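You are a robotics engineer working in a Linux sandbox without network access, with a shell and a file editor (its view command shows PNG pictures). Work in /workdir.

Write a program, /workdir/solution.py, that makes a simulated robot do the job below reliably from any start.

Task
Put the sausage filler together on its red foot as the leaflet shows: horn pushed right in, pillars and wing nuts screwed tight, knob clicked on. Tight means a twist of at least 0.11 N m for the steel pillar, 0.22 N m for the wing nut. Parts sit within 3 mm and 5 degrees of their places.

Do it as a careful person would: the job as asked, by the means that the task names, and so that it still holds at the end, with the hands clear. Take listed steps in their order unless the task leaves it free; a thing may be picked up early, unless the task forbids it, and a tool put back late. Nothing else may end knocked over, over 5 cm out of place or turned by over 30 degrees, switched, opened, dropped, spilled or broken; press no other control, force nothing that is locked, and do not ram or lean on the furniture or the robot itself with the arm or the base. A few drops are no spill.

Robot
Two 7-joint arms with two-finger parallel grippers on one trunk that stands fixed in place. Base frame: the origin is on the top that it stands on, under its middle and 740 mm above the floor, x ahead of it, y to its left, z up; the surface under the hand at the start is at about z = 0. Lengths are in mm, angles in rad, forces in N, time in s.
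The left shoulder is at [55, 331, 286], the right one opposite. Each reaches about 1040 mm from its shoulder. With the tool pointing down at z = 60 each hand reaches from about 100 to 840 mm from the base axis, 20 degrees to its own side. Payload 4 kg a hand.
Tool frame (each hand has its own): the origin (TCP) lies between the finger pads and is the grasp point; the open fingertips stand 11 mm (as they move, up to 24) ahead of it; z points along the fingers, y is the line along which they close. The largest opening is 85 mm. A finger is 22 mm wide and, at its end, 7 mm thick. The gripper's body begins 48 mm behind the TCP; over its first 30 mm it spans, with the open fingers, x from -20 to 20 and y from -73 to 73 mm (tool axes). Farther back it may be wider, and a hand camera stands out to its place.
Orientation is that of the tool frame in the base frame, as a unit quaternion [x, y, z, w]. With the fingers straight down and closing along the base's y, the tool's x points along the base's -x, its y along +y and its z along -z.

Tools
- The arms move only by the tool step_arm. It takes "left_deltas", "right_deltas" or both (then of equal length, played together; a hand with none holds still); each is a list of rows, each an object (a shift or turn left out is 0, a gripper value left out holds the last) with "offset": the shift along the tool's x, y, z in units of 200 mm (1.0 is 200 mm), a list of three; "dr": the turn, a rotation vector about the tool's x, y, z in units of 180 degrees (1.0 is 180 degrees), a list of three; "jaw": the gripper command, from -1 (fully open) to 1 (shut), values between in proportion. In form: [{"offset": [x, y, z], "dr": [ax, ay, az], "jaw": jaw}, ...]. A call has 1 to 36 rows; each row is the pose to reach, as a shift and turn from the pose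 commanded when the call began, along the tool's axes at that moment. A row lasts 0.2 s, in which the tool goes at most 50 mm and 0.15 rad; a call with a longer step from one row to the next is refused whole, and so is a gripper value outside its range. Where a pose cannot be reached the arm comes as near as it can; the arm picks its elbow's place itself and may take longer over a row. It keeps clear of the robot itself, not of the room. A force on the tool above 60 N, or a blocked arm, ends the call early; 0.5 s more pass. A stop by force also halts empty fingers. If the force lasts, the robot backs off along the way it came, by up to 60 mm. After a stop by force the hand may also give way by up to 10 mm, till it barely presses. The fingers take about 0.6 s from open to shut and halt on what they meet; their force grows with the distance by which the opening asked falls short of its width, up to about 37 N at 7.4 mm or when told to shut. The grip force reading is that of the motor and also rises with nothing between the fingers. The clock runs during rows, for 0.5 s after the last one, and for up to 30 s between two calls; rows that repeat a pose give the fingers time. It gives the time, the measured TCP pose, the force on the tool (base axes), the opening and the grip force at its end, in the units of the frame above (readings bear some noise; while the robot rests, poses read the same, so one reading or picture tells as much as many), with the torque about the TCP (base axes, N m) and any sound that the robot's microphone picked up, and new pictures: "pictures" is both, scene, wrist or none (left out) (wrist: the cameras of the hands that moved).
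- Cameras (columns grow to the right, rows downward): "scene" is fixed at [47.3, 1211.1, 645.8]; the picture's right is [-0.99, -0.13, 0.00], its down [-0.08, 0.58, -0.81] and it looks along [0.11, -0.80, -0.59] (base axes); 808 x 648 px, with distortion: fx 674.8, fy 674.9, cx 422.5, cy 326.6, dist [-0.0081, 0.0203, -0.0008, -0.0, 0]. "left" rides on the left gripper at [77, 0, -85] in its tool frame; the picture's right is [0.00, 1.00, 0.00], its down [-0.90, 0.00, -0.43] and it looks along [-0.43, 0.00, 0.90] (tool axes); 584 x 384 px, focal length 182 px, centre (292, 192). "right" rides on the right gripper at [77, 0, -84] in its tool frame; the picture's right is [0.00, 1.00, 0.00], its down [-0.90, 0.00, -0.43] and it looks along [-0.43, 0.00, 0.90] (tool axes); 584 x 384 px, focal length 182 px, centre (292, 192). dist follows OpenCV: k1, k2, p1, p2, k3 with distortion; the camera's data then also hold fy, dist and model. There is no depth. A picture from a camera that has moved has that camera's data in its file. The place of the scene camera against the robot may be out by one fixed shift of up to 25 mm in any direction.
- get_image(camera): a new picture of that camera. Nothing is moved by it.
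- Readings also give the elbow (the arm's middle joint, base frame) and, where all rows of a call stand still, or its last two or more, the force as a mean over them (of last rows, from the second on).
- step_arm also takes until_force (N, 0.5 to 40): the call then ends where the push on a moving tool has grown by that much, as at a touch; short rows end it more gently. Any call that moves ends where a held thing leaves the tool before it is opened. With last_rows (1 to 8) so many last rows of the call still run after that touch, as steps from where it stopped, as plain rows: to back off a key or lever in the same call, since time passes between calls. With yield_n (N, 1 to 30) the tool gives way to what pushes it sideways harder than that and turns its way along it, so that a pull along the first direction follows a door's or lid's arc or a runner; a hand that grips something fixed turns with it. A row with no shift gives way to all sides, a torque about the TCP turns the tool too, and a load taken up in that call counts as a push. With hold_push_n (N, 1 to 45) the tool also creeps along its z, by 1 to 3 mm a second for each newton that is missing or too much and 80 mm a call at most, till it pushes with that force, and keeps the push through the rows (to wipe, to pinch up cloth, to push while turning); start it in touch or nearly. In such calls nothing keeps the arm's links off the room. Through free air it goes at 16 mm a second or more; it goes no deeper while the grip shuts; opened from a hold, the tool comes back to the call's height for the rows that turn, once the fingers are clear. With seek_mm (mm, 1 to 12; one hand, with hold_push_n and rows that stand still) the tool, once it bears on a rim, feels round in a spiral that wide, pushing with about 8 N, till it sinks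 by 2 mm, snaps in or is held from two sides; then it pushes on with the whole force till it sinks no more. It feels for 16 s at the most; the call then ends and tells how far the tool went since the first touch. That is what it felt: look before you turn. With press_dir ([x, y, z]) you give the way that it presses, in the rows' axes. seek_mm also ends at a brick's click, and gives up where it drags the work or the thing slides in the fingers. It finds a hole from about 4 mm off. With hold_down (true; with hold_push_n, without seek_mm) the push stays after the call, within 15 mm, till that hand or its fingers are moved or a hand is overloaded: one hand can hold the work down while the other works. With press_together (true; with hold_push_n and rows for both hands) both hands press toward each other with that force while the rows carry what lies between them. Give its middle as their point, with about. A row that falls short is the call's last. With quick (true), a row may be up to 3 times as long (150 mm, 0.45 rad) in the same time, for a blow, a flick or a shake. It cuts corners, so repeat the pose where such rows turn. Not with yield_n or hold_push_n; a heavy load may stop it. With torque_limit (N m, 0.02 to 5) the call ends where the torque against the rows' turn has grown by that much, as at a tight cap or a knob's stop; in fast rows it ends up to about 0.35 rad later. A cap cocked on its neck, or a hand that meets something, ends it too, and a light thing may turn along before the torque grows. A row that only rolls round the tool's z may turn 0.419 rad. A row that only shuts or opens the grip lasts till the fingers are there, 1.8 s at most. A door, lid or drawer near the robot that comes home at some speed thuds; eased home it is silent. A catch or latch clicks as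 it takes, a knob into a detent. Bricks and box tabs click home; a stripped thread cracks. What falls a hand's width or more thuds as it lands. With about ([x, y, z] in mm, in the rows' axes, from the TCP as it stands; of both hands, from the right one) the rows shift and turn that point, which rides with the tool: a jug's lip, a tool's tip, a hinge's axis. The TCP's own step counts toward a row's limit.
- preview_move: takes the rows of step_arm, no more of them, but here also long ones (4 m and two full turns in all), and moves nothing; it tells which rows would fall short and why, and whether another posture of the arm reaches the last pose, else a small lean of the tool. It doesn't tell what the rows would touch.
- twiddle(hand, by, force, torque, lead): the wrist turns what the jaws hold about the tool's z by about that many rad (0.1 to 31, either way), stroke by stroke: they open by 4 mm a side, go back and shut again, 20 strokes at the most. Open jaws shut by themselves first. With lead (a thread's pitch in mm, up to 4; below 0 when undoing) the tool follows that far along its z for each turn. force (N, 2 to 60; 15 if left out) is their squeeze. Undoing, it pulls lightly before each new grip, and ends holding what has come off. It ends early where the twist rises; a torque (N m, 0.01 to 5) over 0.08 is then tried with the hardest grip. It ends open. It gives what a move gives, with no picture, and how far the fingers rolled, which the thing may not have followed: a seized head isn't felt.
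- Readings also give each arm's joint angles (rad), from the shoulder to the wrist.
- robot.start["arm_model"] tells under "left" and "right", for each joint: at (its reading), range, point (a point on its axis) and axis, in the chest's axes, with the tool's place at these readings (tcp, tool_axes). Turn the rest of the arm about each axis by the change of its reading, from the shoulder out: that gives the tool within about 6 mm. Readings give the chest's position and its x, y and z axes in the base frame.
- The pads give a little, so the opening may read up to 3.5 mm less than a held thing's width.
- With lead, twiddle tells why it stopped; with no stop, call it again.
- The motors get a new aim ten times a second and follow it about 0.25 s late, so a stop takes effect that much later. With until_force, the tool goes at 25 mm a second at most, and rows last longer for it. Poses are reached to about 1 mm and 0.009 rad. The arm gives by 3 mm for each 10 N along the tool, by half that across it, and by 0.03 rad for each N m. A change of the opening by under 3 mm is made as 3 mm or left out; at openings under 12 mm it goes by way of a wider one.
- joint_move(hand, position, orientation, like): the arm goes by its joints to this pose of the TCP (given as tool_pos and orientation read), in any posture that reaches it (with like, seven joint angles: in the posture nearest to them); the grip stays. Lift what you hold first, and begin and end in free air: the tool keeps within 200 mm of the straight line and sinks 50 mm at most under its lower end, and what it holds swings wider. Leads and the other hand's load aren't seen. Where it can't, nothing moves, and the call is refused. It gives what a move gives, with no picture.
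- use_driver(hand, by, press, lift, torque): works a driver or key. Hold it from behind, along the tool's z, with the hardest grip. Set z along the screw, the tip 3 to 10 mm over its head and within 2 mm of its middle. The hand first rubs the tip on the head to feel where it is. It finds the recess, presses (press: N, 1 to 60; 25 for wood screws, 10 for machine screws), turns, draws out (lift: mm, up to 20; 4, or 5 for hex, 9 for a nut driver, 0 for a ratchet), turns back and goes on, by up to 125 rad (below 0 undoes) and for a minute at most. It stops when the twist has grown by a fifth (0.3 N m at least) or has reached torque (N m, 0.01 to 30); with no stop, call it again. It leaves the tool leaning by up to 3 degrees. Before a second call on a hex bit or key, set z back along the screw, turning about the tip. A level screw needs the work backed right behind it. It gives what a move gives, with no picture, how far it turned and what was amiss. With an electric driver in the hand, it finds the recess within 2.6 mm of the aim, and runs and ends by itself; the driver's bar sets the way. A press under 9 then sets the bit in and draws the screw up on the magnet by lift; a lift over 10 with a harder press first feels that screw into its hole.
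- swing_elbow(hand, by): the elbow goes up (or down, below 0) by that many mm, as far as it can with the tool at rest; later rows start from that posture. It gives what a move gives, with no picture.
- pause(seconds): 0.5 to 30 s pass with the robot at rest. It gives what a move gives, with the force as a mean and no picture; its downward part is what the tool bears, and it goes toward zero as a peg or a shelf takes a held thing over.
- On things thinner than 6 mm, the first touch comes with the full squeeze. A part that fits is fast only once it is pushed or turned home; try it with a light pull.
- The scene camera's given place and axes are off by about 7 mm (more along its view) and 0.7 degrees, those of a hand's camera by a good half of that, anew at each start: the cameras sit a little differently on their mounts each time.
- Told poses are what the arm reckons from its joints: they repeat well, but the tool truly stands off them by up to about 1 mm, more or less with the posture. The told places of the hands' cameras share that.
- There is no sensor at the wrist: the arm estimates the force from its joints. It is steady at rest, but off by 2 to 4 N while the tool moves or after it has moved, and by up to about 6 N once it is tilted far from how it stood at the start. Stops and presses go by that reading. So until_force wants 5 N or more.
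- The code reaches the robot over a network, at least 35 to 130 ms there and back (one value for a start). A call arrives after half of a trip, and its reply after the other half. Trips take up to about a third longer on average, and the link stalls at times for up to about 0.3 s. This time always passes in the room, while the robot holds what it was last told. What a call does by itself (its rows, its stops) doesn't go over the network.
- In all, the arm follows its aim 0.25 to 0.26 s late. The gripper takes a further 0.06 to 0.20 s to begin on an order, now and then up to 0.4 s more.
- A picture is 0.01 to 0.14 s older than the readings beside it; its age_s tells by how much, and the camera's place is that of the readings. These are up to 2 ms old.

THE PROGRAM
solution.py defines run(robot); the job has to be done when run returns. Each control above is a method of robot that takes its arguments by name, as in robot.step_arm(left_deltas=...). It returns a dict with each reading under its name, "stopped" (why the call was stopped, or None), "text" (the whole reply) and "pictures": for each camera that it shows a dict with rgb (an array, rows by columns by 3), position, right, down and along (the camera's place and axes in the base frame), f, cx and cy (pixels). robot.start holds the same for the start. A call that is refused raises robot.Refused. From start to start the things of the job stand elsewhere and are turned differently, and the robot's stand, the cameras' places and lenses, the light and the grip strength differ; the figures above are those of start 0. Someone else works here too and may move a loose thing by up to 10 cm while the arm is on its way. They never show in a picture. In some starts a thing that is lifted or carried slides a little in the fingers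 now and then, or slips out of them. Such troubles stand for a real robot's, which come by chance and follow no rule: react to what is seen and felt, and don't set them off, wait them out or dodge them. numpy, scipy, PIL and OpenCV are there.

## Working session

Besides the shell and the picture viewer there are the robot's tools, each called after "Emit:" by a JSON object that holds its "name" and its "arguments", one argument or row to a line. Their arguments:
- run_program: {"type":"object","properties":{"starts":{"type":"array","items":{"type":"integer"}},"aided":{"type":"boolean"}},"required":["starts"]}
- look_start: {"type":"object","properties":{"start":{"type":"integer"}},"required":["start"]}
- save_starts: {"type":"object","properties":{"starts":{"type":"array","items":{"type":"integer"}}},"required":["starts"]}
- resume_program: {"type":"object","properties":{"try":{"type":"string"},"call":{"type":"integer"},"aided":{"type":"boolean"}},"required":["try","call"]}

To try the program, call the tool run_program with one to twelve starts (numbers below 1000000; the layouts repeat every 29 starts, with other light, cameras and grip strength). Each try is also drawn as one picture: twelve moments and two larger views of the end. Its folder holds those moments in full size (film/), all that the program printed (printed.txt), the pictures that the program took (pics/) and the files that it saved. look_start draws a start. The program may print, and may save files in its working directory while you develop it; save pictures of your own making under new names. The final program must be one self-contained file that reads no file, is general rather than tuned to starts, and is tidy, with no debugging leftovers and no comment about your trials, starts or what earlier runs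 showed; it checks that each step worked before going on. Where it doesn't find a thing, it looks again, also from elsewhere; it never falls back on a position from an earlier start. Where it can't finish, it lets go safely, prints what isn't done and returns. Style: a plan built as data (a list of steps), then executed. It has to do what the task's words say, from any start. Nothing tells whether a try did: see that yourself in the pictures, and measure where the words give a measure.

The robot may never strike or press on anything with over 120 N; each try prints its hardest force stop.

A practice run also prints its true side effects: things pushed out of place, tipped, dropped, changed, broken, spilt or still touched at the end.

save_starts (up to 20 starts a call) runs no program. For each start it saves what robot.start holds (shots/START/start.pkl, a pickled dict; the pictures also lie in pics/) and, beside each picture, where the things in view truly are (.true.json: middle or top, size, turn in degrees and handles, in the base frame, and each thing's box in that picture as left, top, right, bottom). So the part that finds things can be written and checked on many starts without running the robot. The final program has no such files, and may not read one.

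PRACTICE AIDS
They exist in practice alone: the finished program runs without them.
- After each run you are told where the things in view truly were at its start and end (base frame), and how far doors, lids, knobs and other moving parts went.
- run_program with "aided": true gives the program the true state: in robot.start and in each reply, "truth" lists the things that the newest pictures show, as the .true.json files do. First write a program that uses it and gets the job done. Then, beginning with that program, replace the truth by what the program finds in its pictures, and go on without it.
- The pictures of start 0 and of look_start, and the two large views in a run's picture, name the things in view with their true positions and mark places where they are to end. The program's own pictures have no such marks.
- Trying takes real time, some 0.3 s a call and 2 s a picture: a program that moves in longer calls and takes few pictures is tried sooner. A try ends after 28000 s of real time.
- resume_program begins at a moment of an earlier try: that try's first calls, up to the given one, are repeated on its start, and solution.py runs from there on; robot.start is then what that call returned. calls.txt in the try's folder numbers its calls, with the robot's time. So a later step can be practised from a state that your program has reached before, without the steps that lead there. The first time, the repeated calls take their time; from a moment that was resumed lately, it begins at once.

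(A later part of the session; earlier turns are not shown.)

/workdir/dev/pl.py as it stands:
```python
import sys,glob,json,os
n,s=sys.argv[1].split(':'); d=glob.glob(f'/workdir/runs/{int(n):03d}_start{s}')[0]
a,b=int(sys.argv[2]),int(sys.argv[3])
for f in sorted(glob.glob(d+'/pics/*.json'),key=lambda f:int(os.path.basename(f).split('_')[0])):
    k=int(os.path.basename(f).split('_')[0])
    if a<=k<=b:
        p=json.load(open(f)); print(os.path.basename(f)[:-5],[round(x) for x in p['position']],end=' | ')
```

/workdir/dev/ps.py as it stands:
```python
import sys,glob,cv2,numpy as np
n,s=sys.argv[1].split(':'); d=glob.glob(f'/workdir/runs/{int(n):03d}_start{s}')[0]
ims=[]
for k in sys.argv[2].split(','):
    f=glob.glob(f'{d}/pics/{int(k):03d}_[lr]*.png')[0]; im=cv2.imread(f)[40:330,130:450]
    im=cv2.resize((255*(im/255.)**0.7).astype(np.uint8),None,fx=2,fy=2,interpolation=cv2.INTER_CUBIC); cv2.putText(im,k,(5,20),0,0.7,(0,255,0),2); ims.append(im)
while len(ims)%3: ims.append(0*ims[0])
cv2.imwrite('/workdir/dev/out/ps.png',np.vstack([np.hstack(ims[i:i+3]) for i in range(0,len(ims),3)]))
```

```bash
cd /workdir && sed -n 128,140p runs/075_start330/calls.txt | tr '\n' ';'; python3 dev/pl.py 075:330 100 165; sed -i 's/\[40:330,130:450\]/[0:340,110:470]/' dev/ps.py; python3 dev/ps.py 075:330 128,132,144,153,157,161
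```

```text
128 255.9 s get_image;129 258.7 s step_arm;130 260.6 s joint_move;131 262.6 s joint_move;132 262.7 s get_image;133 264.3 s step_arm;134 265.8 s step_arm;135 266.6 s step_arm;136 266.7 s get_image;137 269.2 s step_arm;138 270.0 s step_arm;139 271.2 s step_arm;140 275.7 s step_arm;103_left [209, 523, 246] | 108_left [210, 522, 108] | 118_left [329, 108, 80] | 128_left [403, 583, 242] | 132_left [403, 583, 121] | 144_left [310, 372, 112] | 153_left [347, 371, 127] | 157_left [438, 537, 274] | 161_left [439, 538, 253] | 
```

View /workdir/dev/out/ps.png

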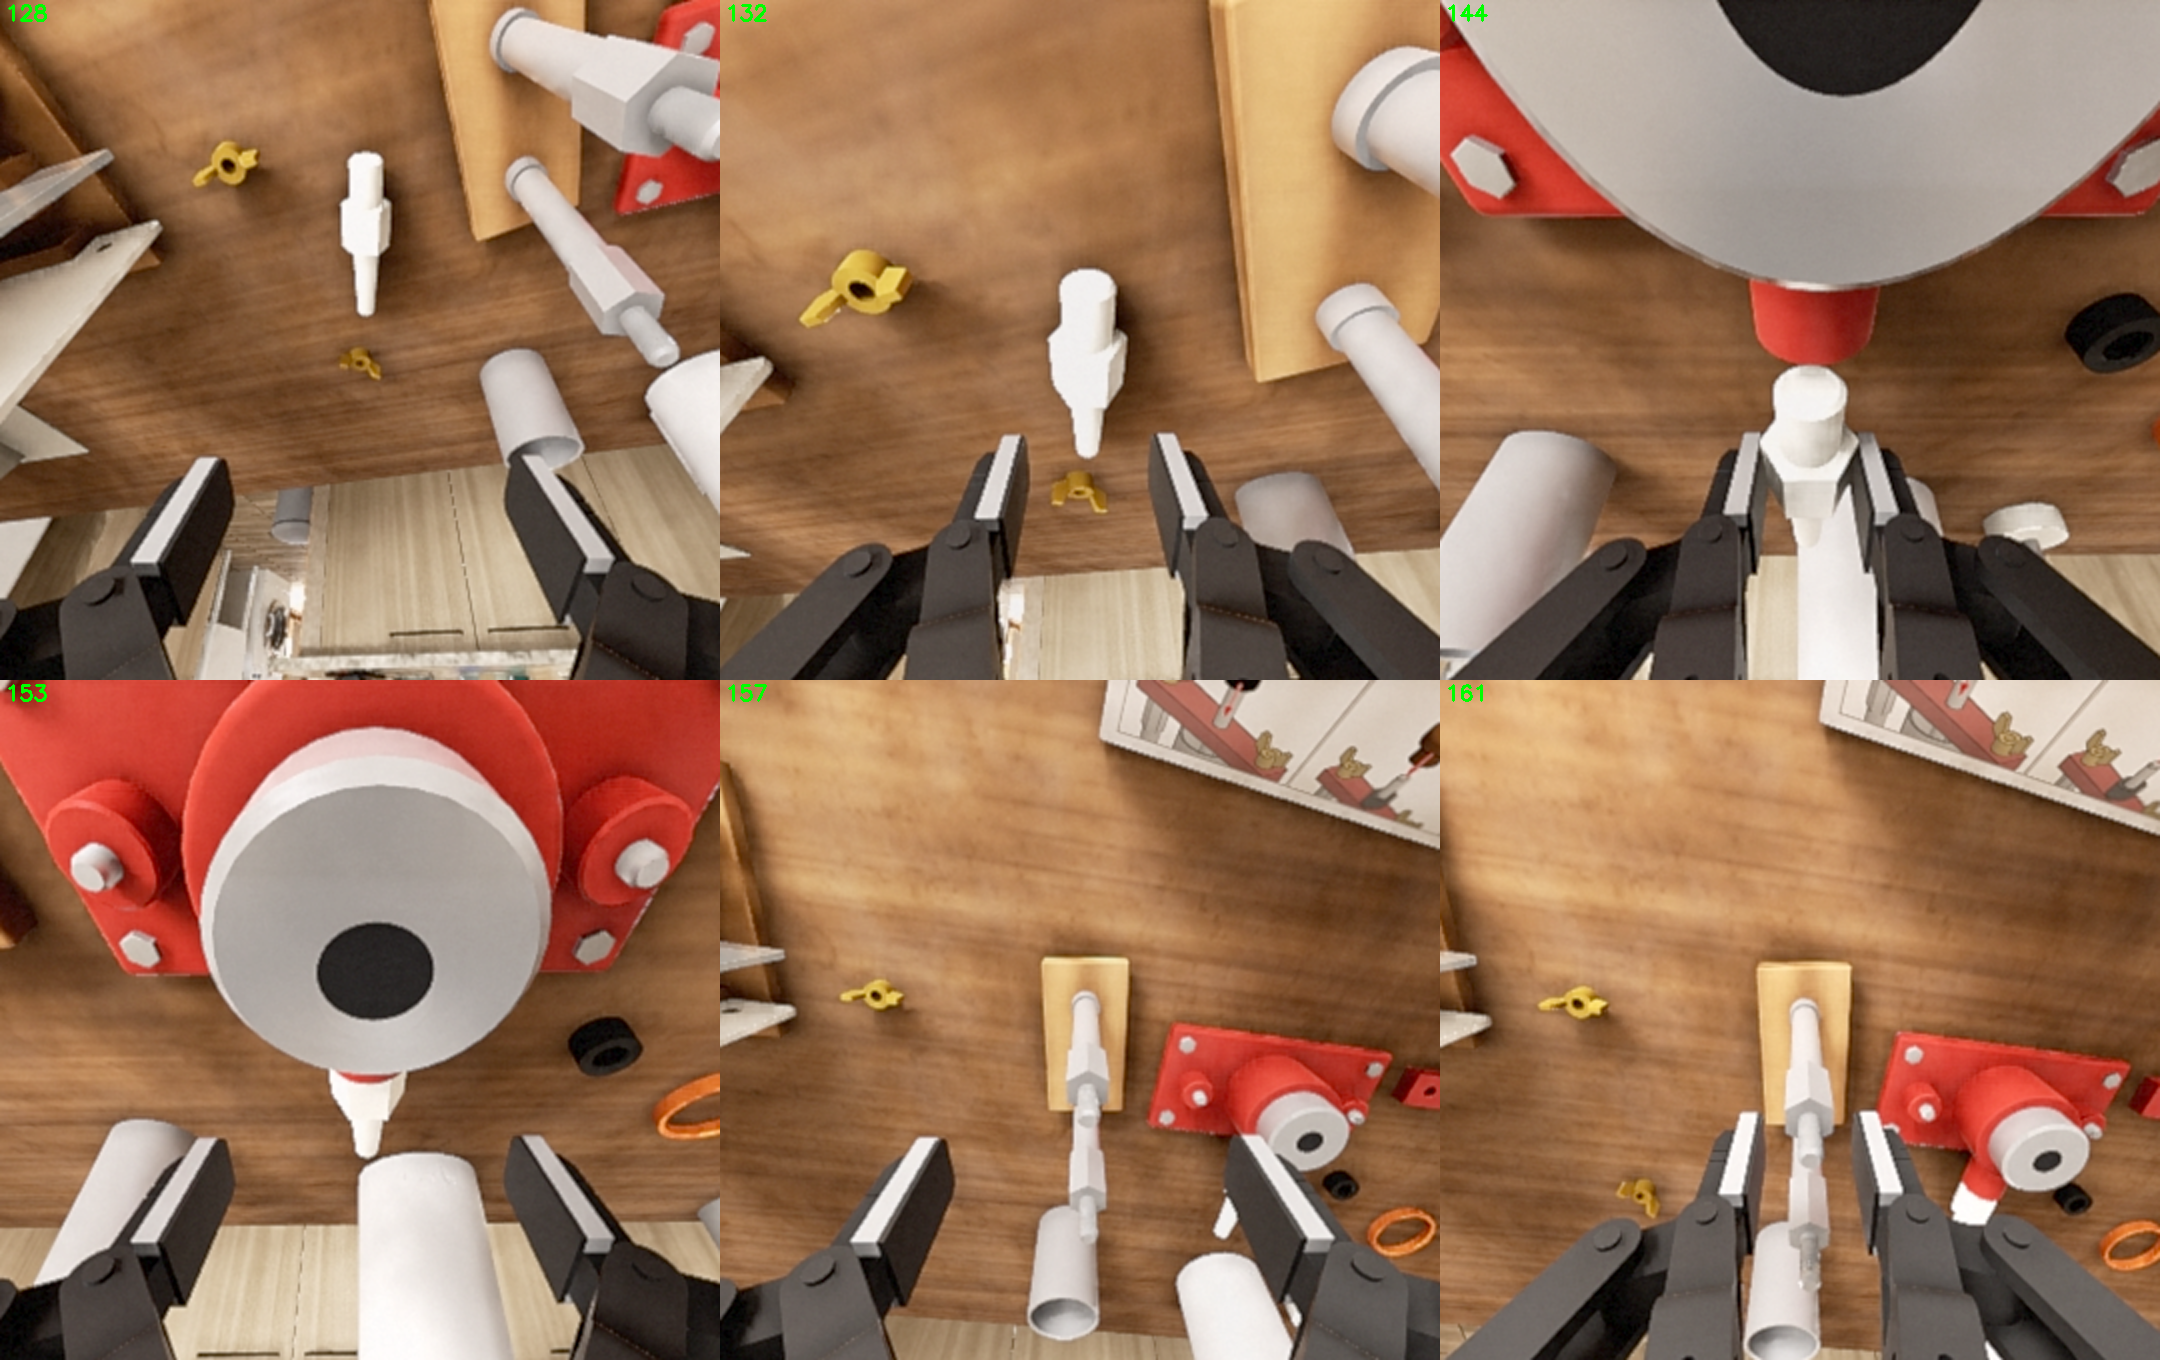

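```bash
cd /workdir && python3 dev/ps.py 075:330 173,179,182,184,188,191
```

```text
(no output)
```

View /workdir/dev/out/ps.png

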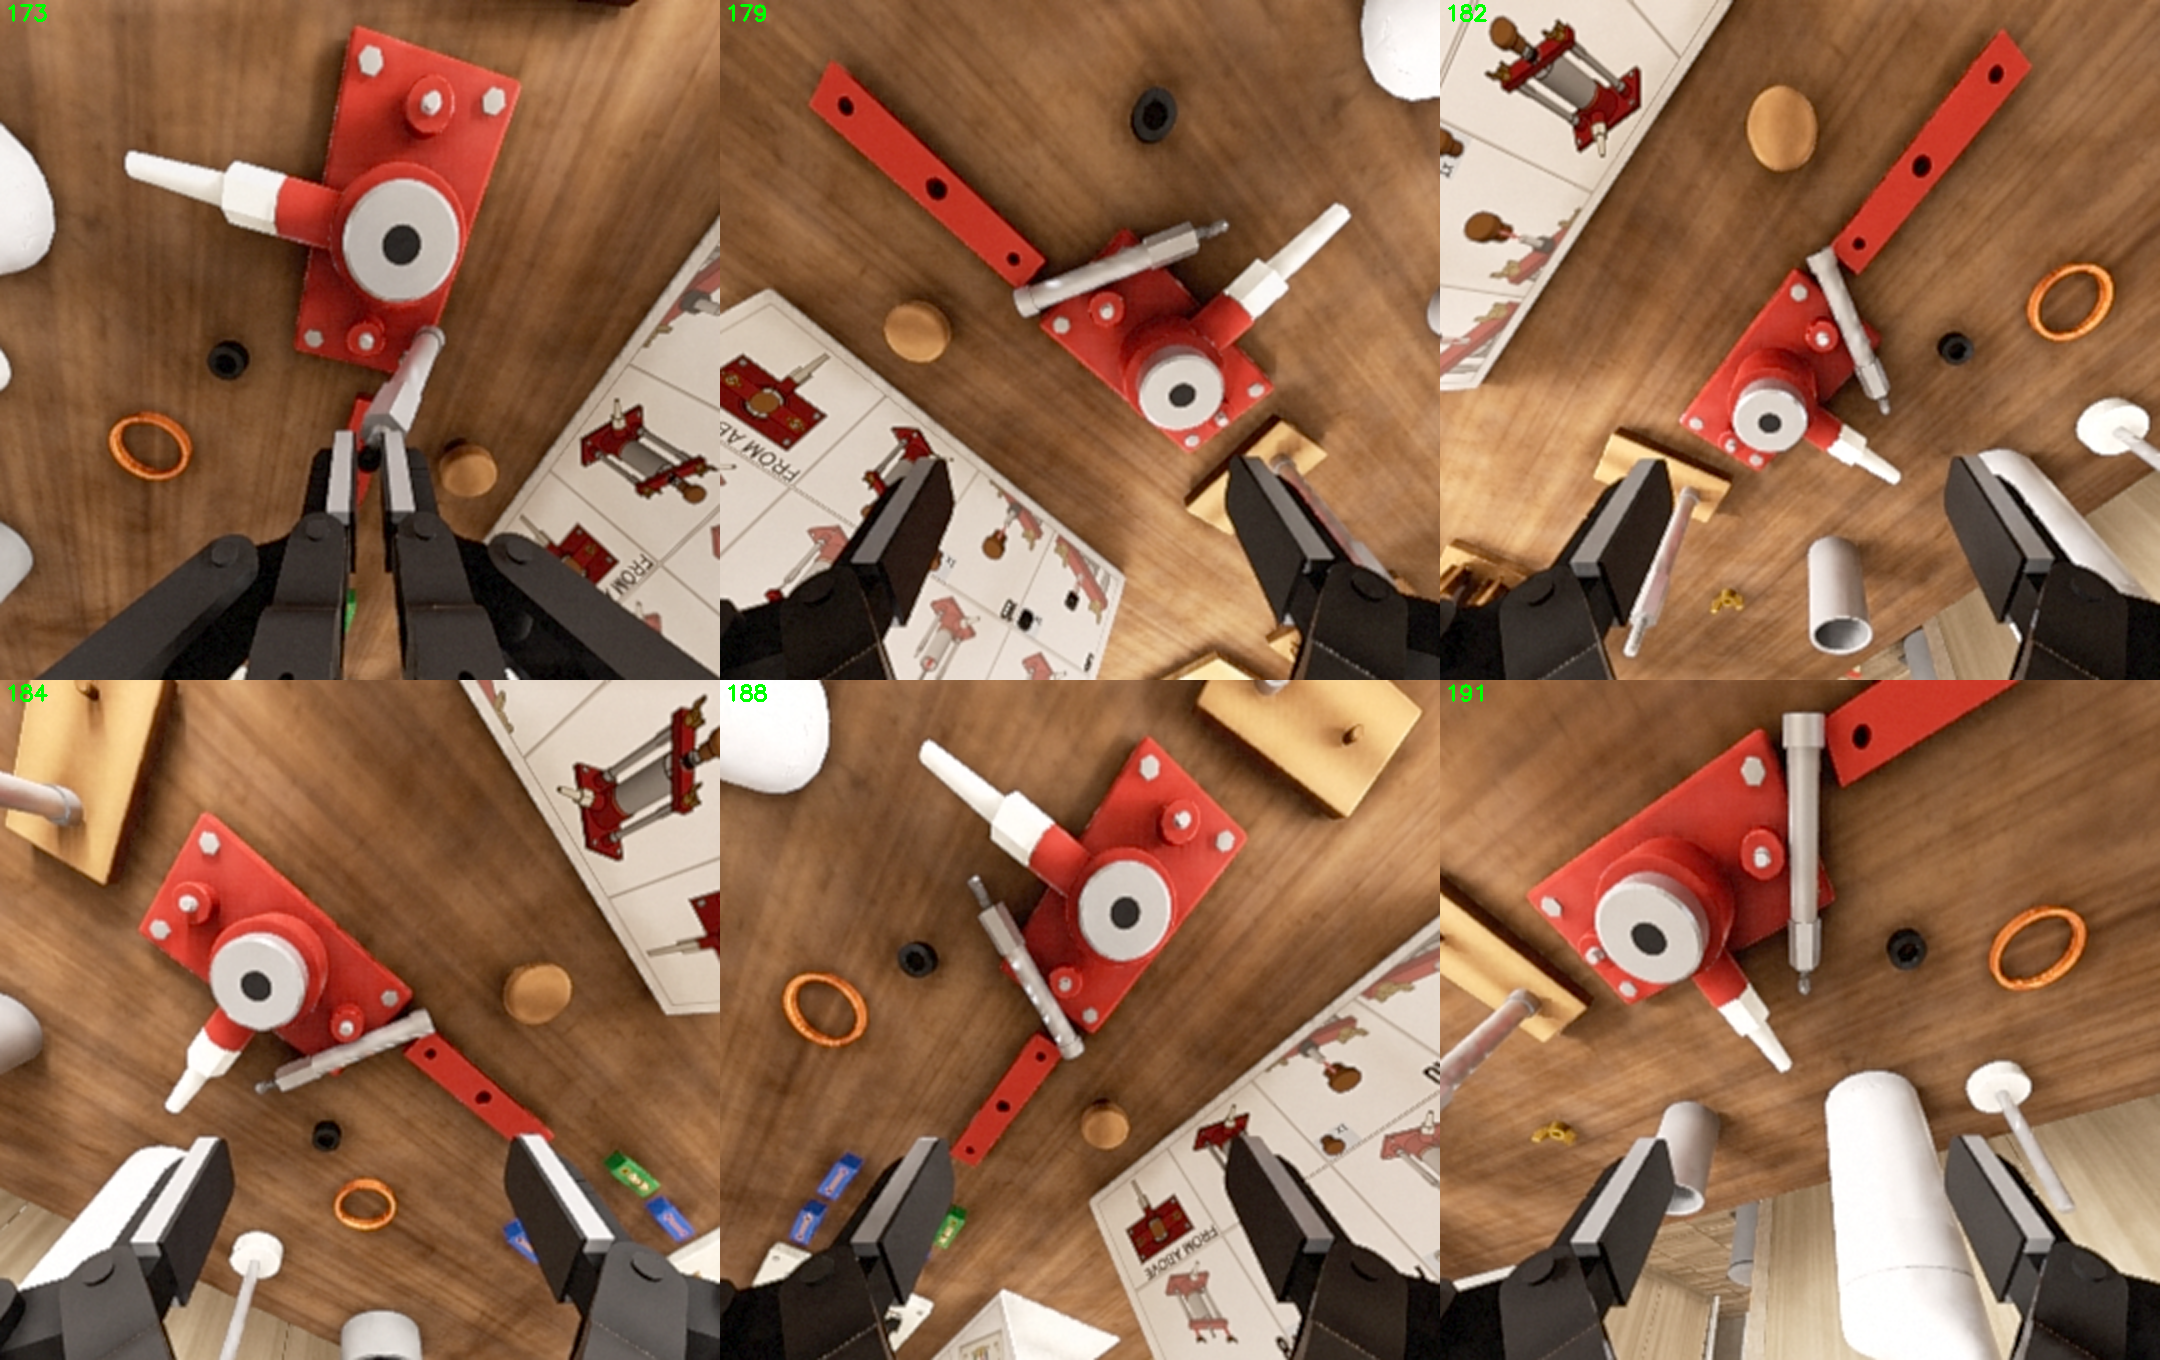

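Emit:
{"name": "run_program", "arguments": {
  "starts": [336,339,342]
}}

```text
start 336: the program ran to its end; ended at 1419 s after 647 calls; force stops 0; side effects: none; picture: runs/076_start336/film.png
truly, at the start (base frame, mm): orange seal ring middle [132.0, -10.0, 4.0], turned -88.0 degrees; steel barrel middle [293.0, -15.0, 45.0], turned 151.0 degrees; white piston middle [408.0, 50.0, 66.0], turned -128.0 degrees; red crossbar middle [160.0, 155.0, 7.0], turned 56.0 degrees; rubber buffer middle [63.0, 159.0, 7.0], turned -73.0 degrees; white filling horn middle [336.0, 430.0, 13.0], turned -80.0 degrees; steel pillar middle [340.0, 326.0, 88.0], turned -92.0 degrees; steel pillar middle [400.0, 323.0, 88.0], turned -92.0 degrees; wing nut middle [214.0, 362.0, 11.0], turned 6.0 degrees; wing nut middle [438.0, 417.0, 11.0], turned 21.0 degrees; wooden push knob middle [374.0, -80.0, 17.0], turned -83.0 degrees; white back panel middle [332.0, 625.0, 112.0], turned 90.0 degrees; clear front panel middle [372.0, 625.0, 112.0], turned 90.0 degrees; notched end panel middle [412.0, 625.0, 112.0], turned 90.0 degrees; notched end panel middle [452.0, 625.0, 112.0], turned 90.0 degrees; sausage filler leaflet middle [582.0, 152.0, 133.0], turned -84.0 degrees
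truly, at the end (base frame, mm): orange seal ring middle [310.0, 170.0, 59.0], turned -71.0 degrees; steel barrel middle [310.0, 170.0, 108.0], turned 76.0 degrees; white piston middle [310.0, 169.0, 141.0], turned 157.0 degrees; red crossbar middle [310.0, 169.0, 161.0], turned -90.0 degrees; rubber buffer middle [311.0, 169.0, 175.0], turned -143.0 degrees; white filling horn middle [220.0, 170.0, 32.0], turned -90.0 degrees; steel pillar middle [310.0, 232.0, 102.0], turned 134.0 degrees; steel pillar middle [310.0, 108.0, 102.0], turned 15.0 degrees; wing nut middle [310.0, 232.0, 178.0], turned -136.0 degrees; wing nut middle [310.0, 108.0, 178.0], turned 44.0 degrees; wooden push knob middle [310.0, 169.0, 210.0], turned -158.0 degrees; biltong box leaflet middle [202.0, 1015.0, 133.0], turned 90.0 degrees; white back panel middle [332.0, 625.0, 112.0], turned 90.0 degrees; clear front panel middle [372.0, 625.0, 112.0], turned 90.0 degrees; notched end panel middle [412.0, 625.0, 112.0], turned 90.0 degrees; biltong box frame middle [492.0, 895.0, 112.0], turned 90.0 degrees
horn: done
pillar: done
pillar: done
ring: done
barrel: done
piston: done
crossbar: done
nut: done
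nut: done
buffer: done
knob: done

start 339: the program ran to its end; ended at 1678 s after 742 calls; force stops 0; side effects: none; picture: runs/076_start339/film.png
truly, at the start (base frame, mm): orange seal ring middle [394.0, 89.0, 4.0], turned -124.0 degrees; steel barrel middle [50.0, -100.0, 45.0], turned -71.0 degrees; white piston middle [242.0, 19.0, 66.0], turned 150.0 degrees; red crossbar middle [168.0, 176.0, 7.0], turned 131.0 degrees; rubber buffer middle [164.0, -56.0, 7.0], turned 3.0 degrees; white filling horn middle [290.0, 405.0, 13.0], turned -91.0 degrees; steel pillar middle [343.0, 333.0, 88.0], turned -105.0 degrees; steel pillar middle [401.0, 317.0, 88.0], turned -105.0 degrees; wing nut middle [197.0, 404.0, 11.0], turned -124.0 degrees; wing nut middle [253.0, 333.0, 11.0], turned -84.0 degrees; wooden push knob middle [396.0, -57.0, 17.0], turned 118.0 degrees; notched end panel middle [412.0, 625.0, 112.0], turned 90.0 degrees; notched end panel middle [452.0, 625.0, 112.0], turned 90.0 degrees; clear front panel middle [372.0, 625.0, 112.0], turned 90.0 degrees; sausage filler leaflet middle [574.0, 259.0, 133.0], turned -89.0 degrees; white back panel middle [332.0, 625.0, 112.0], turned 90.0 degrees
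truly, at the end (base frame, mm): orange seal ring middle [310.0, 169.0, 59.0], turned -154.0 degrees; steel barrel middle [310.0, 169.0, 108.0], turned -86.0 degrees; white piston middle [310.0, 170.0, 141.0], turned 75.0 degrees; red crossbar middle [310.0, 169.0, 161.0], turned -90.0 degrees; rubber buffer middle [310.0, 170.0, 175.0], turned 63.0 degrees; white filling horn middle [220.0, 170.0, 32.0], turned -90.0 degrees; steel pillar middle [310.0, 232.0, 102.0], turned 134.0 degrees; steel pillar middle [310.0, 108.0, 102.0], turned 14.0 degrees; wing nut middle [310.0, 232.0, 178.0], turned -128.0 degrees; wing nut middle [310.0, 108.0, 178.0], turned 127.0 degrees; wooden push knob middle [310.0, 170.0, 210.0], turned 45.0 degrees; biltong box leaflet middle [202.0, 1015.0, 133.0], turned 90.0 degrees; white back panel middle [332.0, 625.0, 112.0], turned 90.0 degrees; clear front panel middle [372.0, 625.0, 112.0], turned 90.0 degrees; notched end panel middle [412.0, 625.0, 112.0], turned 90.0 degrees; biltong box frame middle [492.0, 895.0, 112.0], turned 90.0 degrees
horn: the part slipped out of the fingers
horn: done
pillar: done
pillar: done
ring: done
barrel: done
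piston: done
crossbar: done
nut: the part slipped out of the fingers
nut: done
nut: done
buffer: done
knob: done

start 342: the program ran to its end; ended at 1439 s after 635 calls; force stops 0; side effects: none; picture: runs/076_start342/film.png
truly, at the start (base frame, mm): orange seal ring middle [202.0, -223.0, 4.0], turned 164.0 degrees; steel barrel middle [235.0, -367.0, 45.0], turned -22.0 degrees; white piston middle [179.0, -93.0, 66.0], turned -145.0 degrees; red crossbar middle [128.0, 106.0, 7.0], turned -79.0 degrees; rubber buffer middle [344.0, -346.0, 7.0], turned -162.0 degrees; white filling horn middle [297.0, 105.0, 13.0], turned -93.0 degrees; steel pillar middle [252.0, 38.0, 88.0], turned -93.0 degrees; wing nut middle [224.0, 172.0, 11.0], turned -177.0 degrees; wing nut middle [295.0, 163.0, 11.0], turned 88.0 degrees; wooden push knob middle [492.0, -430.0, 17.0], turned 128.0 degrees; sausage filler leaflet middle [523.0, -130.0, 133.0], turned -103.0 degrees; green resistor block middle [364.0, -496.0, 11.0], turned -87.0 degrees; blue link middle [357.0, -580.0, 8.0], turned -94.0 degrees; blue link middle [302.0, -497.0, 8.0], turned -87.0 degrees; blue link middle [295.0, -577.0, 8.0], turned -89.0 degrees; circuit leaflet middle [568.0, -780.0, 133.0], turned -90.0 degrees
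truly, at the end (base frame, mm): orange seal ring middle [310.0, -130.0, 59.0], turned -107.0 degrees; steel barrel middle [310.0, -129.0, 108.0], turned -66.0 degrees; white piston middle [310.0, -130.0, 141.0], turned 140.0 degrees; red crossbar middle [310.0, -130.0, 161.0], turned 89.0 degrees; rubber buffer middle [310.0, -129.0, 175.0], turned -72.0 degrees; white filling horn middle [220.0, -130.0, 32.0], turned -90.0 degrees; steel pillar middle [310.0, -68.0, 102.0], turned 45.0 degrees; steel pillar middle [310.0, -192.0, 102.0], turned 46.0 degrees; wing nut middle [310.0, -192.0, 178.0], turned 49.0 degrees; wing nut middle [310.0, -68.0, 178.0], turned 80.0 degrees; wooden push knob middle [310.0, -130.0, 210.0], turned 8.0 degrees; biltong box leaflet middle [202.0, 715.0, 133.0], turned 90.0 degrees; circuit leaflet middle [568.0, -780.0, 133.0], turned -90.0 degrees
horn: done
pillar: done
pillar: done
ring: done
barrel: done
piston: done
crossbar: done
nut: done
nut: the nut is not where it was
nut: done
buffer: done
knob: done
```

```bash
cd /workdir && cmp solution.py keep/clean_075.py && echo same; ls runs | tail -7; python3 - <<'E'
import cv2,numpy as np
ims=[]
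for d in ('075_start327','075_start330','075_start333','076_start336','076_start339','076_start342'):
    import glob
    f=sorted(glob.glob(f'/workdir/runs/{d}/film/11_*.png'))[0]; im=cv2.imread(f); im=cv2.resize(im,(640,int(640*im.shape[0]/im.shape[1])))
    cv2.putText(im,d[-3:],(5,25),0,0.8,(0,255,0),2); ims.append(im)
cv2.imwrite('/workdir/dev/out/ends.png',np.vstack([np.hstack(ims[:3]),np.hstack(ims[3:])]))
E
```

```text
same
074_start321
075_start327
075_start330
075_start333
076_start336
076_start339
076_start342
```

View /workdir/dev/out/ends.png

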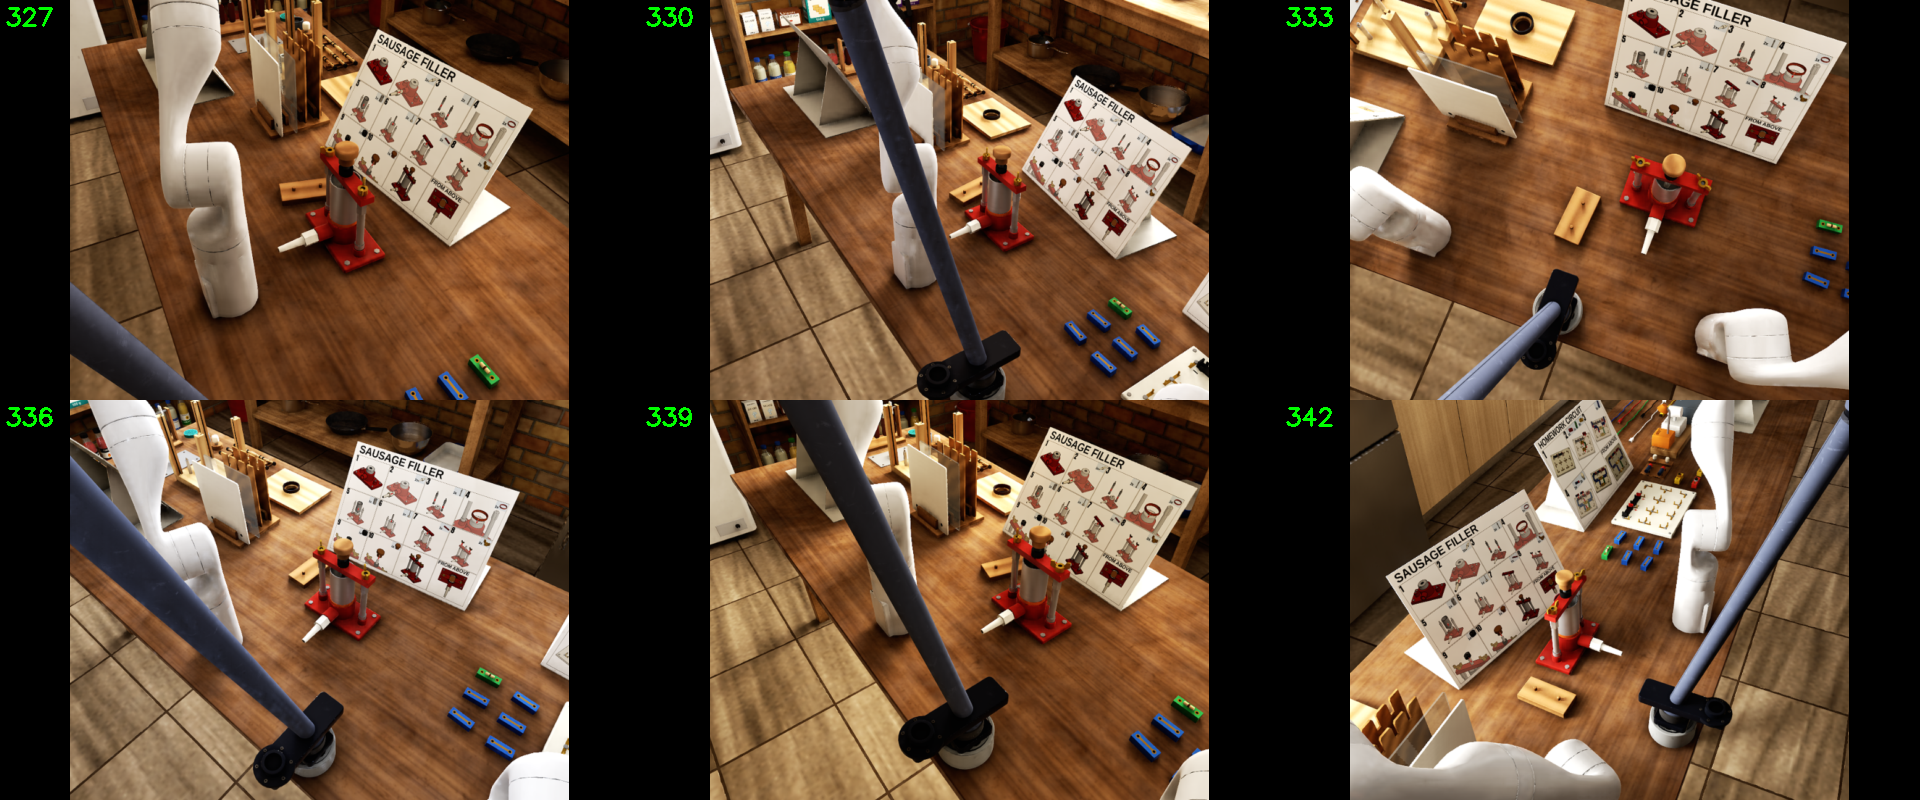

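Emit:
{"name": "run_program", "arguments": {
  "starts": [345,348,351,354]
}}

```text
start 345: the program ran to its end; ended at 4788 s after 2808 calls; force stops 0; side effects: none; picture: runs/077_start345/film.png
truly, at the start (base frame, mm): orange seal ring middle [169.0, -97.0, 4.0], turned -81.0 degrees; steel barrel middle [325.0, -55.0, 45.0], turned -180.0 degrees; white piston middle [98.0, 228.0, 66.0], turned -96.0 degrees; red crossbar middle [169.0, 99.0, 7.0], turned 98.0 degrees; rubber buffer middle [417.0, 263.0, 7.0], turned 84.0 degrees; white filling horn middle [201.0, 417.0, 13.0], turned -100.0 degrees; steel pillar middle [286.0, 335.0, 88.0], turned -99.0 degrees; steel pillar middle [345.0, 326.0, 88.0], turned -99.0 degrees; wing nut middle [230.0, 481.0, 11.0], turned -81.0 degrees; wing nut middle [329.0, 470.0, 11.0], turned 2.0 degrees; wooden push knob middle [404.0, 35.0, 17.0], turned -129.0 degrees; clear front panel middle [372.0, 625.0, 112.0], turned 90.0 degrees; notched end panel middle [412.0, 625.0, 112.0], turned 90.0 degrees; notched end panel middle [452.0, 625.0, 112.0], turned 90.0 degrees; white back panel middle [332.0, 625.0, 112.0], turned 90.0 degrees; sausage filler leaflet middle [579.0, 175.0, 133.0], turned -94.0 degrees
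truly, at the end (base frame, mm): orange seal ring middle [330.0, 145.0, 50.0], turned 162.0 degrees; steel barrel middle [325.0, -55.0, 45.0], turned -180.0 degrees; white piston middle [98.0, 228.0, 66.0], turned -96.0 degrees; red crossbar middle [420.0, 150.0, 7.0], turned -90.0 degrees; rubber buffer middle [417.0, 263.0, 7.0], turned 84.0 degrees; white filling horn middle [220.0, 170.0, 32.0], turned -90.0 degrees; steel pillar middle [310.0, 232.0, 102.0], turned 133.0 degrees; steel pillar middle [310.0, 108.0, 102.0], turned 15.0 degrees; wing nut middle [230.0, 481.0, 11.0], turned -81.0 degrees; wing nut middle [329.0, 470.0, 11.0], turned 2.0 degrees; wooden push knob middle [404.0, 35.0, 17.0], turned -129.0 degrees; biltong box leaflet middle [201.0, 1015.0, 133.0], turned 90.0 degrees; white back panel middle [332.0, 625.0, 112.0], turned 90.0 degrees; clear front panel middle [372.0, 625.0, 112.0], turned 90.0 degrees; notched end panel middle [412.0, 625.0, 112.0], turned 90.0 degrees; biltong box frame middle [492.0, 895.0, 112.0], turned 90.0 degrees
horn: done
pillar: done
pillar: done
ring: the ring is not to be felt on the spigot
ring: no loose ring is to be seen
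ring: no loose ring is to be seen
ring: no loose ring is to be seen
ring: no loose ring is to be seen
ring: no loose ring is to be seen
ring: no loose ring is to be seen
ring: no loose ring is to be seen
ring: no loose ring is to be seen
ring: no loose ring is to be seen
ring: no loose ring is to be seen
ring: no loose ring is to be seen
ring: no loose ring is to be seen
ring: no loose ring is to be seen
ring: no loose ring is to be seen
ring: no loose ring is to be seen
Stopped, as the ring could not be fitted. Not done: ring, barrel, piston, crossbar, nut, nut, buffer, knob.

start 348: the program ran to its end; ended at 1429 s after 636 calls; force stops 0; side effects: none; picture: runs/077_start348/film.png
truly, at the start (base frame, mm): orange seal ring middle [115.0, 222.0, 4.0], turned 111.0 degrees; steel barrel middle [213.0, 356.0, 45.0], turned -95.0 degrees; white piston middle [280.0, 203.0, 66.0], turned 38.0 degrees; red crossbar middle [429.0, 511.0, 7.0], turned 95.0 degrees; rubber buffer middle [421.0, 165.0, 7.0], turned 131.0 degrees; white filling horn middle [266.0, 751.0, 13.0], turned -110.0 degrees; steel pillar middle [285.0, 622.0, 88.0], turned -77.0 degrees; steel pillar middle [344.0, 636.0, 88.0], turned -77.0 degrees; wing nut middle [96.0, 805.0, 11.0], turned 90.0 degrees; wing nut middle [174.0, 720.0, 11.0], turned -165.0 degrees; wooden push knob middle [375.0, 313.0, 17.0], turned 147.0 degrees; green resistor block middle [364.0, 104.0, 11.0], turned -87.0 degrees; blue link middle [357.0, 20.0, 8.0], turned -94.0 degrees; blue link middle [302.0, 103.0, 8.0], turned -87.0 degrees; blue link middle [295.0, 23.0, 8.0], turned -89.0 degrees; blue link middle [240.0, 105.0, 8.0], turned -94.0 degrees
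truly, at the end (base frame, mm): orange seal ring middle [311.0, 470.0, 59.0], turned 130.0 degrees; steel barrel middle [310.0, 469.0, 108.0], turned -5.0 degrees; white piston middle [310.0, 469.0, 141.0], turned 174.0 degrees; red crossbar middle [310.0, 469.0, 161.0], turned 90.0 degrees; rubber buffer middle [310.0, 469.0, 175.0], turned 116.0 degrees; white filling horn middle [220.0, 470.0, 32.0], turned -90.0 degrees; steel pillar middle [310.0, 408.0, 102.0], turned -165.0 degrees; steel pillar middle [310.0, 532.0, 102.0], turned -89.0 degrees; wing nut middle [310.0, 532.0, 178.0], turned 1.0 degrees; wing nut middle [310.0, 408.0, 178.0], turned -29.0 degrees; wooden push knob middle [310.0, 469.0, 210.0], turned -48.0 degrees; white back panel middle [332.0, 925.0, 112.0], turned 90.0 degrees; clear front panel middle [372.0, 925.0, 112.0], turned 90.0 degrees; notched end panel middle [412.0, 925.0, 112.0], turned 90.0 degrees; notched end panel middle [452.0, 925.0, 112.0], turned 90.0 degrees; panel rack middle [390.0, 925.0, 21.0], turned 90.0 degrees
horn: done
pillar: done
pillar: done
ring: done
barrel: done
piston: done
crossbar: done
nut: something is in the way at [ 96. 805.  44.]
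nut: done
nut: the nut is not where it was
nut: done
buffer: done
knob: done

start 351: the program ran to its end; ended at 1385 s after 646 calls; force stops 0; side effects: none; picture: runs/077_start351/film.png
truly, at the start (base frame, mm): orange seal ring middle [216.0, 244.0, 4.0], turned 46.0 degrees; steel barrel middle [96.0, 225.0, 45.0], turned 84.0 degrees; white piston middle [187.0, 444.0, 66.0], turned 154.0 degrees; red crossbar middle [84.0, 546.0, 7.0], turned 113.0 degrees; rubber buffer middle [425.0, 395.0, 7.0], turned 69.0 degrees; white filling horn middle [323.0, 608.0, 13.0], turned -93.0 degrees; steel pillar middle [281.0, 525.0, 88.0], turned -77.0 degrees; steel pillar middle [339.0, 538.0, 88.0], turned -77.0 degrees; wing nut middle [200.0, 573.0, 11.0], turned 111.0 degrees; wing nut middle [287.0, 675.0, 11.0], turned -150.0 degrees; wooden push knob middle [265.0, 95.0, 17.0], turned -130.0 degrees; green resistor block middle [364.0, 4.0, 11.0], turned -87.0 degrees; blue link middle [302.0, 3.0, 8.0], turned -87.0 degrees; blue link middle [357.0, -80.0, 8.0], turned -94.0 degrees; blue link middle [295.0, -77.0, 8.0], turned -89.0 degrees; blue link middle [240.0, 5.0, 8.0], turned -94.0 degrees
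truly, at the end (base frame, mm): orange seal ring middle [310.0, 370.0, 59.0], turned 10.0 degrees; steel barrel middle [310.0, 370.0, 108.0], turned -125.0 degrees; white piston middle [310.0, 369.0, 141.0], turned 33.0 degrees; red crossbar middle [310.0, 369.0, 161.0], turned 90.0 degrees; rubber buffer middle [310.0, 370.0, 175.0], turned 67.0 degrees; white filling horn middle [220.0, 370.0, 32.0], turned -90.0 degrees; steel pillar middle [310.0, 432.0, 102.0], turned -165.0 degrees; steel pillar middle [310.0, 308.0, 102.0], turned 15.0 degrees; wing nut middle [310.0, 432.0, 178.0], turned -128.0 degrees; wing nut middle [310.0, 308.0, 178.0], turned 52.0 degrees; wooden push knob middle [310.0, 369.0, 210.0], turned -130.0 degrees; white back panel middle [332.0, 825.0, 112.0], turned 90.0 degrees; clear front panel middle [372.0, 825.0, 112.0], turned 90.0 degrees; notched end panel middle [412.0, 825.0, 112.0], turned 90.0 degrees; notched end panel middle [452.0, 825.0, 112.0], turned 90.0 degrees; panel rack middle [390.0, 825.0, 21.0], turned 90.0 degrees
horn: done
pillar: done
pillar: done
ring: the grip on the ring reads 0.0 mm
ring: done
barrel: done
piston: done
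crossbar: done
nut: done
nut: done
buffer: done
knob: done

start 354: the program ran to its end; ended at 1718 s after 763 calls; force stops 0; side effects: none; picture: runs/077_start354/film.png
truly, at the start (base frame, mm): orange seal ring middle [350.0, -174.0, 4.0], turned -66.0 degrees; steel barrel middle [182.0, 3.0, 45.0], turned -58.0 degrees; white piston middle [350.0, -59.0, 66.0], turned -83.0 degrees; red crossbar middle [224.0, 185.0, 7.0], turned 80.0 degrees; rubber buffer middle [431.0, 51.0, 7.0], turned -4.0 degrees; white filling horn middle [270.0, 323.0, 13.0], turned -125.0 degrees; steel pillar middle [352.0, 219.0, 88.0], turned -94.0 degrees; steel pillar middle [411.0, 215.0, 88.0], turned -94.0 degrees; wing nut middle [173.0, 397.0, 11.0], turned 56.0 degrees; wing nut middle [374.0, 378.0, 11.0], turned 58.0 degrees; wooden push knob middle [457.0, -257.0, 17.0], turned 73.0 degrees; pillar block middle [381.0, 217.0, 13.0], turned -4.0 degrees; sausage filler leaflet middle [575.0, 25.0, 133.0], turned -90.0 degrees; notched end panel middle [452.0, 525.0, 112.0], turned 90.0 degrees; notched end panel middle [412.0, 525.0, 112.0], turned 90.0 degrees; clear front panel middle [372.0, 525.0, 112.0], turned 90.0 degrees
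truly, at the end (base frame, mm): orange seal ring middle [310.0, 70.0, 59.0], turned -17.0 degrees; steel barrel middle [310.0, 71.0, 108.0], turned 47.0 degrees; white piston middle [310.0, 70.0, 141.0], turned -157.0 degrees; red crossbar middle [310.0, 69.0, 161.0], turned -90.0 degrees; rubber buffer middle [310.0, 69.0, 175.0], turned 52.0 degrees; white filling horn middle [220.0, 70.0, 32.0], turned -90.0 degrees; steel pillar middle [310.0, 132.0, 102.0], turned 90.0 degrees; steel pillar middle [310.0, 8.0, 102.0], turned 0.0 degrees; wing nut middle [310.0, 132.0, 178.0], turned 49.0 degrees; wing nut middle [310.0, 8.0, 178.0], turned 91.0 degrees; wooden push knob middle [310.0, 70.0, 210.0], turned -48.0 degrees; biltong box leaflet middle [202.0, 915.0, 133.0], turned 90.0 degrees; biltong box frame middle [492.0, 795.0, 112.0], turned 90.0 degrees; white back panel middle [332.0, 525.0, 112.0], turned 90.0 degrees; clear front panel middle [372.0, 525.0, 112.0], turned 90.0 degrees; notched end panel middle [412.0, 525.0, 112.0], turned 90.0 degrees
horn: done
pillar: the part slipped out of the fingers
pillar: done
pillar: the part slipped out of the fingers
pillar: done
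ring: done
barrel: done
piston: done
crossbar: done
nut: done
nut: done
buffer: done
knob: done
```

```bash
cd /workdir; python3 dev/pl.py 077:345 195 330; echo; sed -n 225,300p runs/077_start345/calls.txt | tr '\n' ';'
```

```text
212_left [237, 131, 256] | 216_left [238, 276, 273] | 221_left [236, 277, 254] | 232_left [291, 306, 252] | 263_left [237, 257, 254] | 267_left [89, -112, 382] | 273_left [88, -111, 156] | 282_left [384, 205, 208] | 301_left [238, 149, 295] | 304_left [327, 95, 294] | 306_left [386, 188, 295] | 308_left [299, 246, 295] | 311_left [236, 149, 295] | 314_left [327, 95, 295] | 316_left [386, 188, 295] | 318_left [299, 246, 294] | 324_right [294, 106, 414] | 326_right [247, 47, 414] | 328_right [295, -14, 414] | 330_right [245, -73, 415] | 
225 608.3 s twiddle;226 609.1 s step_arm;227 610.5 s step_arm;228 610.6 s get_image;229 613.6 s step_arm;230 619.9 s joint_move;231 620.7 s joint_move;232 620.8 s get_image;233 622.3 s step_arm;234 630.1 s step_arm;235 632.5 s step_arm;236 633.2 s step_arm;237 633.4 s get_image;238 635.8 s step_arm;239 636.6 s step_arm;240 637.6 s step_arm;241 643.5 s step_arm;242 652.0 s joint_move;243 656.7 s step_arm;244 657.9 s step_arm;245 658.7 s step_arm;246 658.8 s get_image;247 659.6 s step_arm;248 660.0 s step_arm;249 661.2 s step_arm;250 662.2 s step_arm;251 663.6 s step_arm;252 664.9 s joint_move;253 666.1 s step_arm;254 669.9 s step_arm;255 670.7 s step_arm;256 673.2 s step_arm;257 675.5 s step_arm;258 677.5 s step_arm;259 679.8 s step_arm;260 681.2 s step_arm;261 682.8 s step_arm;262 684.0 s step_arm;263 695.3 s joint_move;264 695.4 s get_image;265 700.5 s joint_move;266 700.6 s get_image;267 706.0 s joint_move;268 706.1 s get_image;269 711.2 s joint_move;270 711.3 s get_image;271 722.3 s step_arm;272 736.4 s joint_move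;273 736.4 s get_image;274 741.6 s joint_move;275 741.6 s get_image;276 747.1 s joint_move;277 747.2 s get_image;278 752.3 s joint_move;279 752.4 s get_image;280 754.8 s step_arm;281 758.9 s joint_move;282 763.0 s joint_move;283 767.2 s joint_move;284 770.7 s joint_move;285 770.8 s get_image;286 772.5 s step_arm;287 772.6 s get_image;288 773.7 s step_arm;289 773.8 s get_image;290 774.8 s step_arm;291 774.9 s get_image;292 776.1 s step_arm;293 776.1 s get_image;294 778.0 s joint_move;295 778.1 s get_image;296 779.8 s step_arm;297 779.9 s get_image;298 781.6 s step_arm;299 781.7 s get_image;300 783.5 s step_arm;
```

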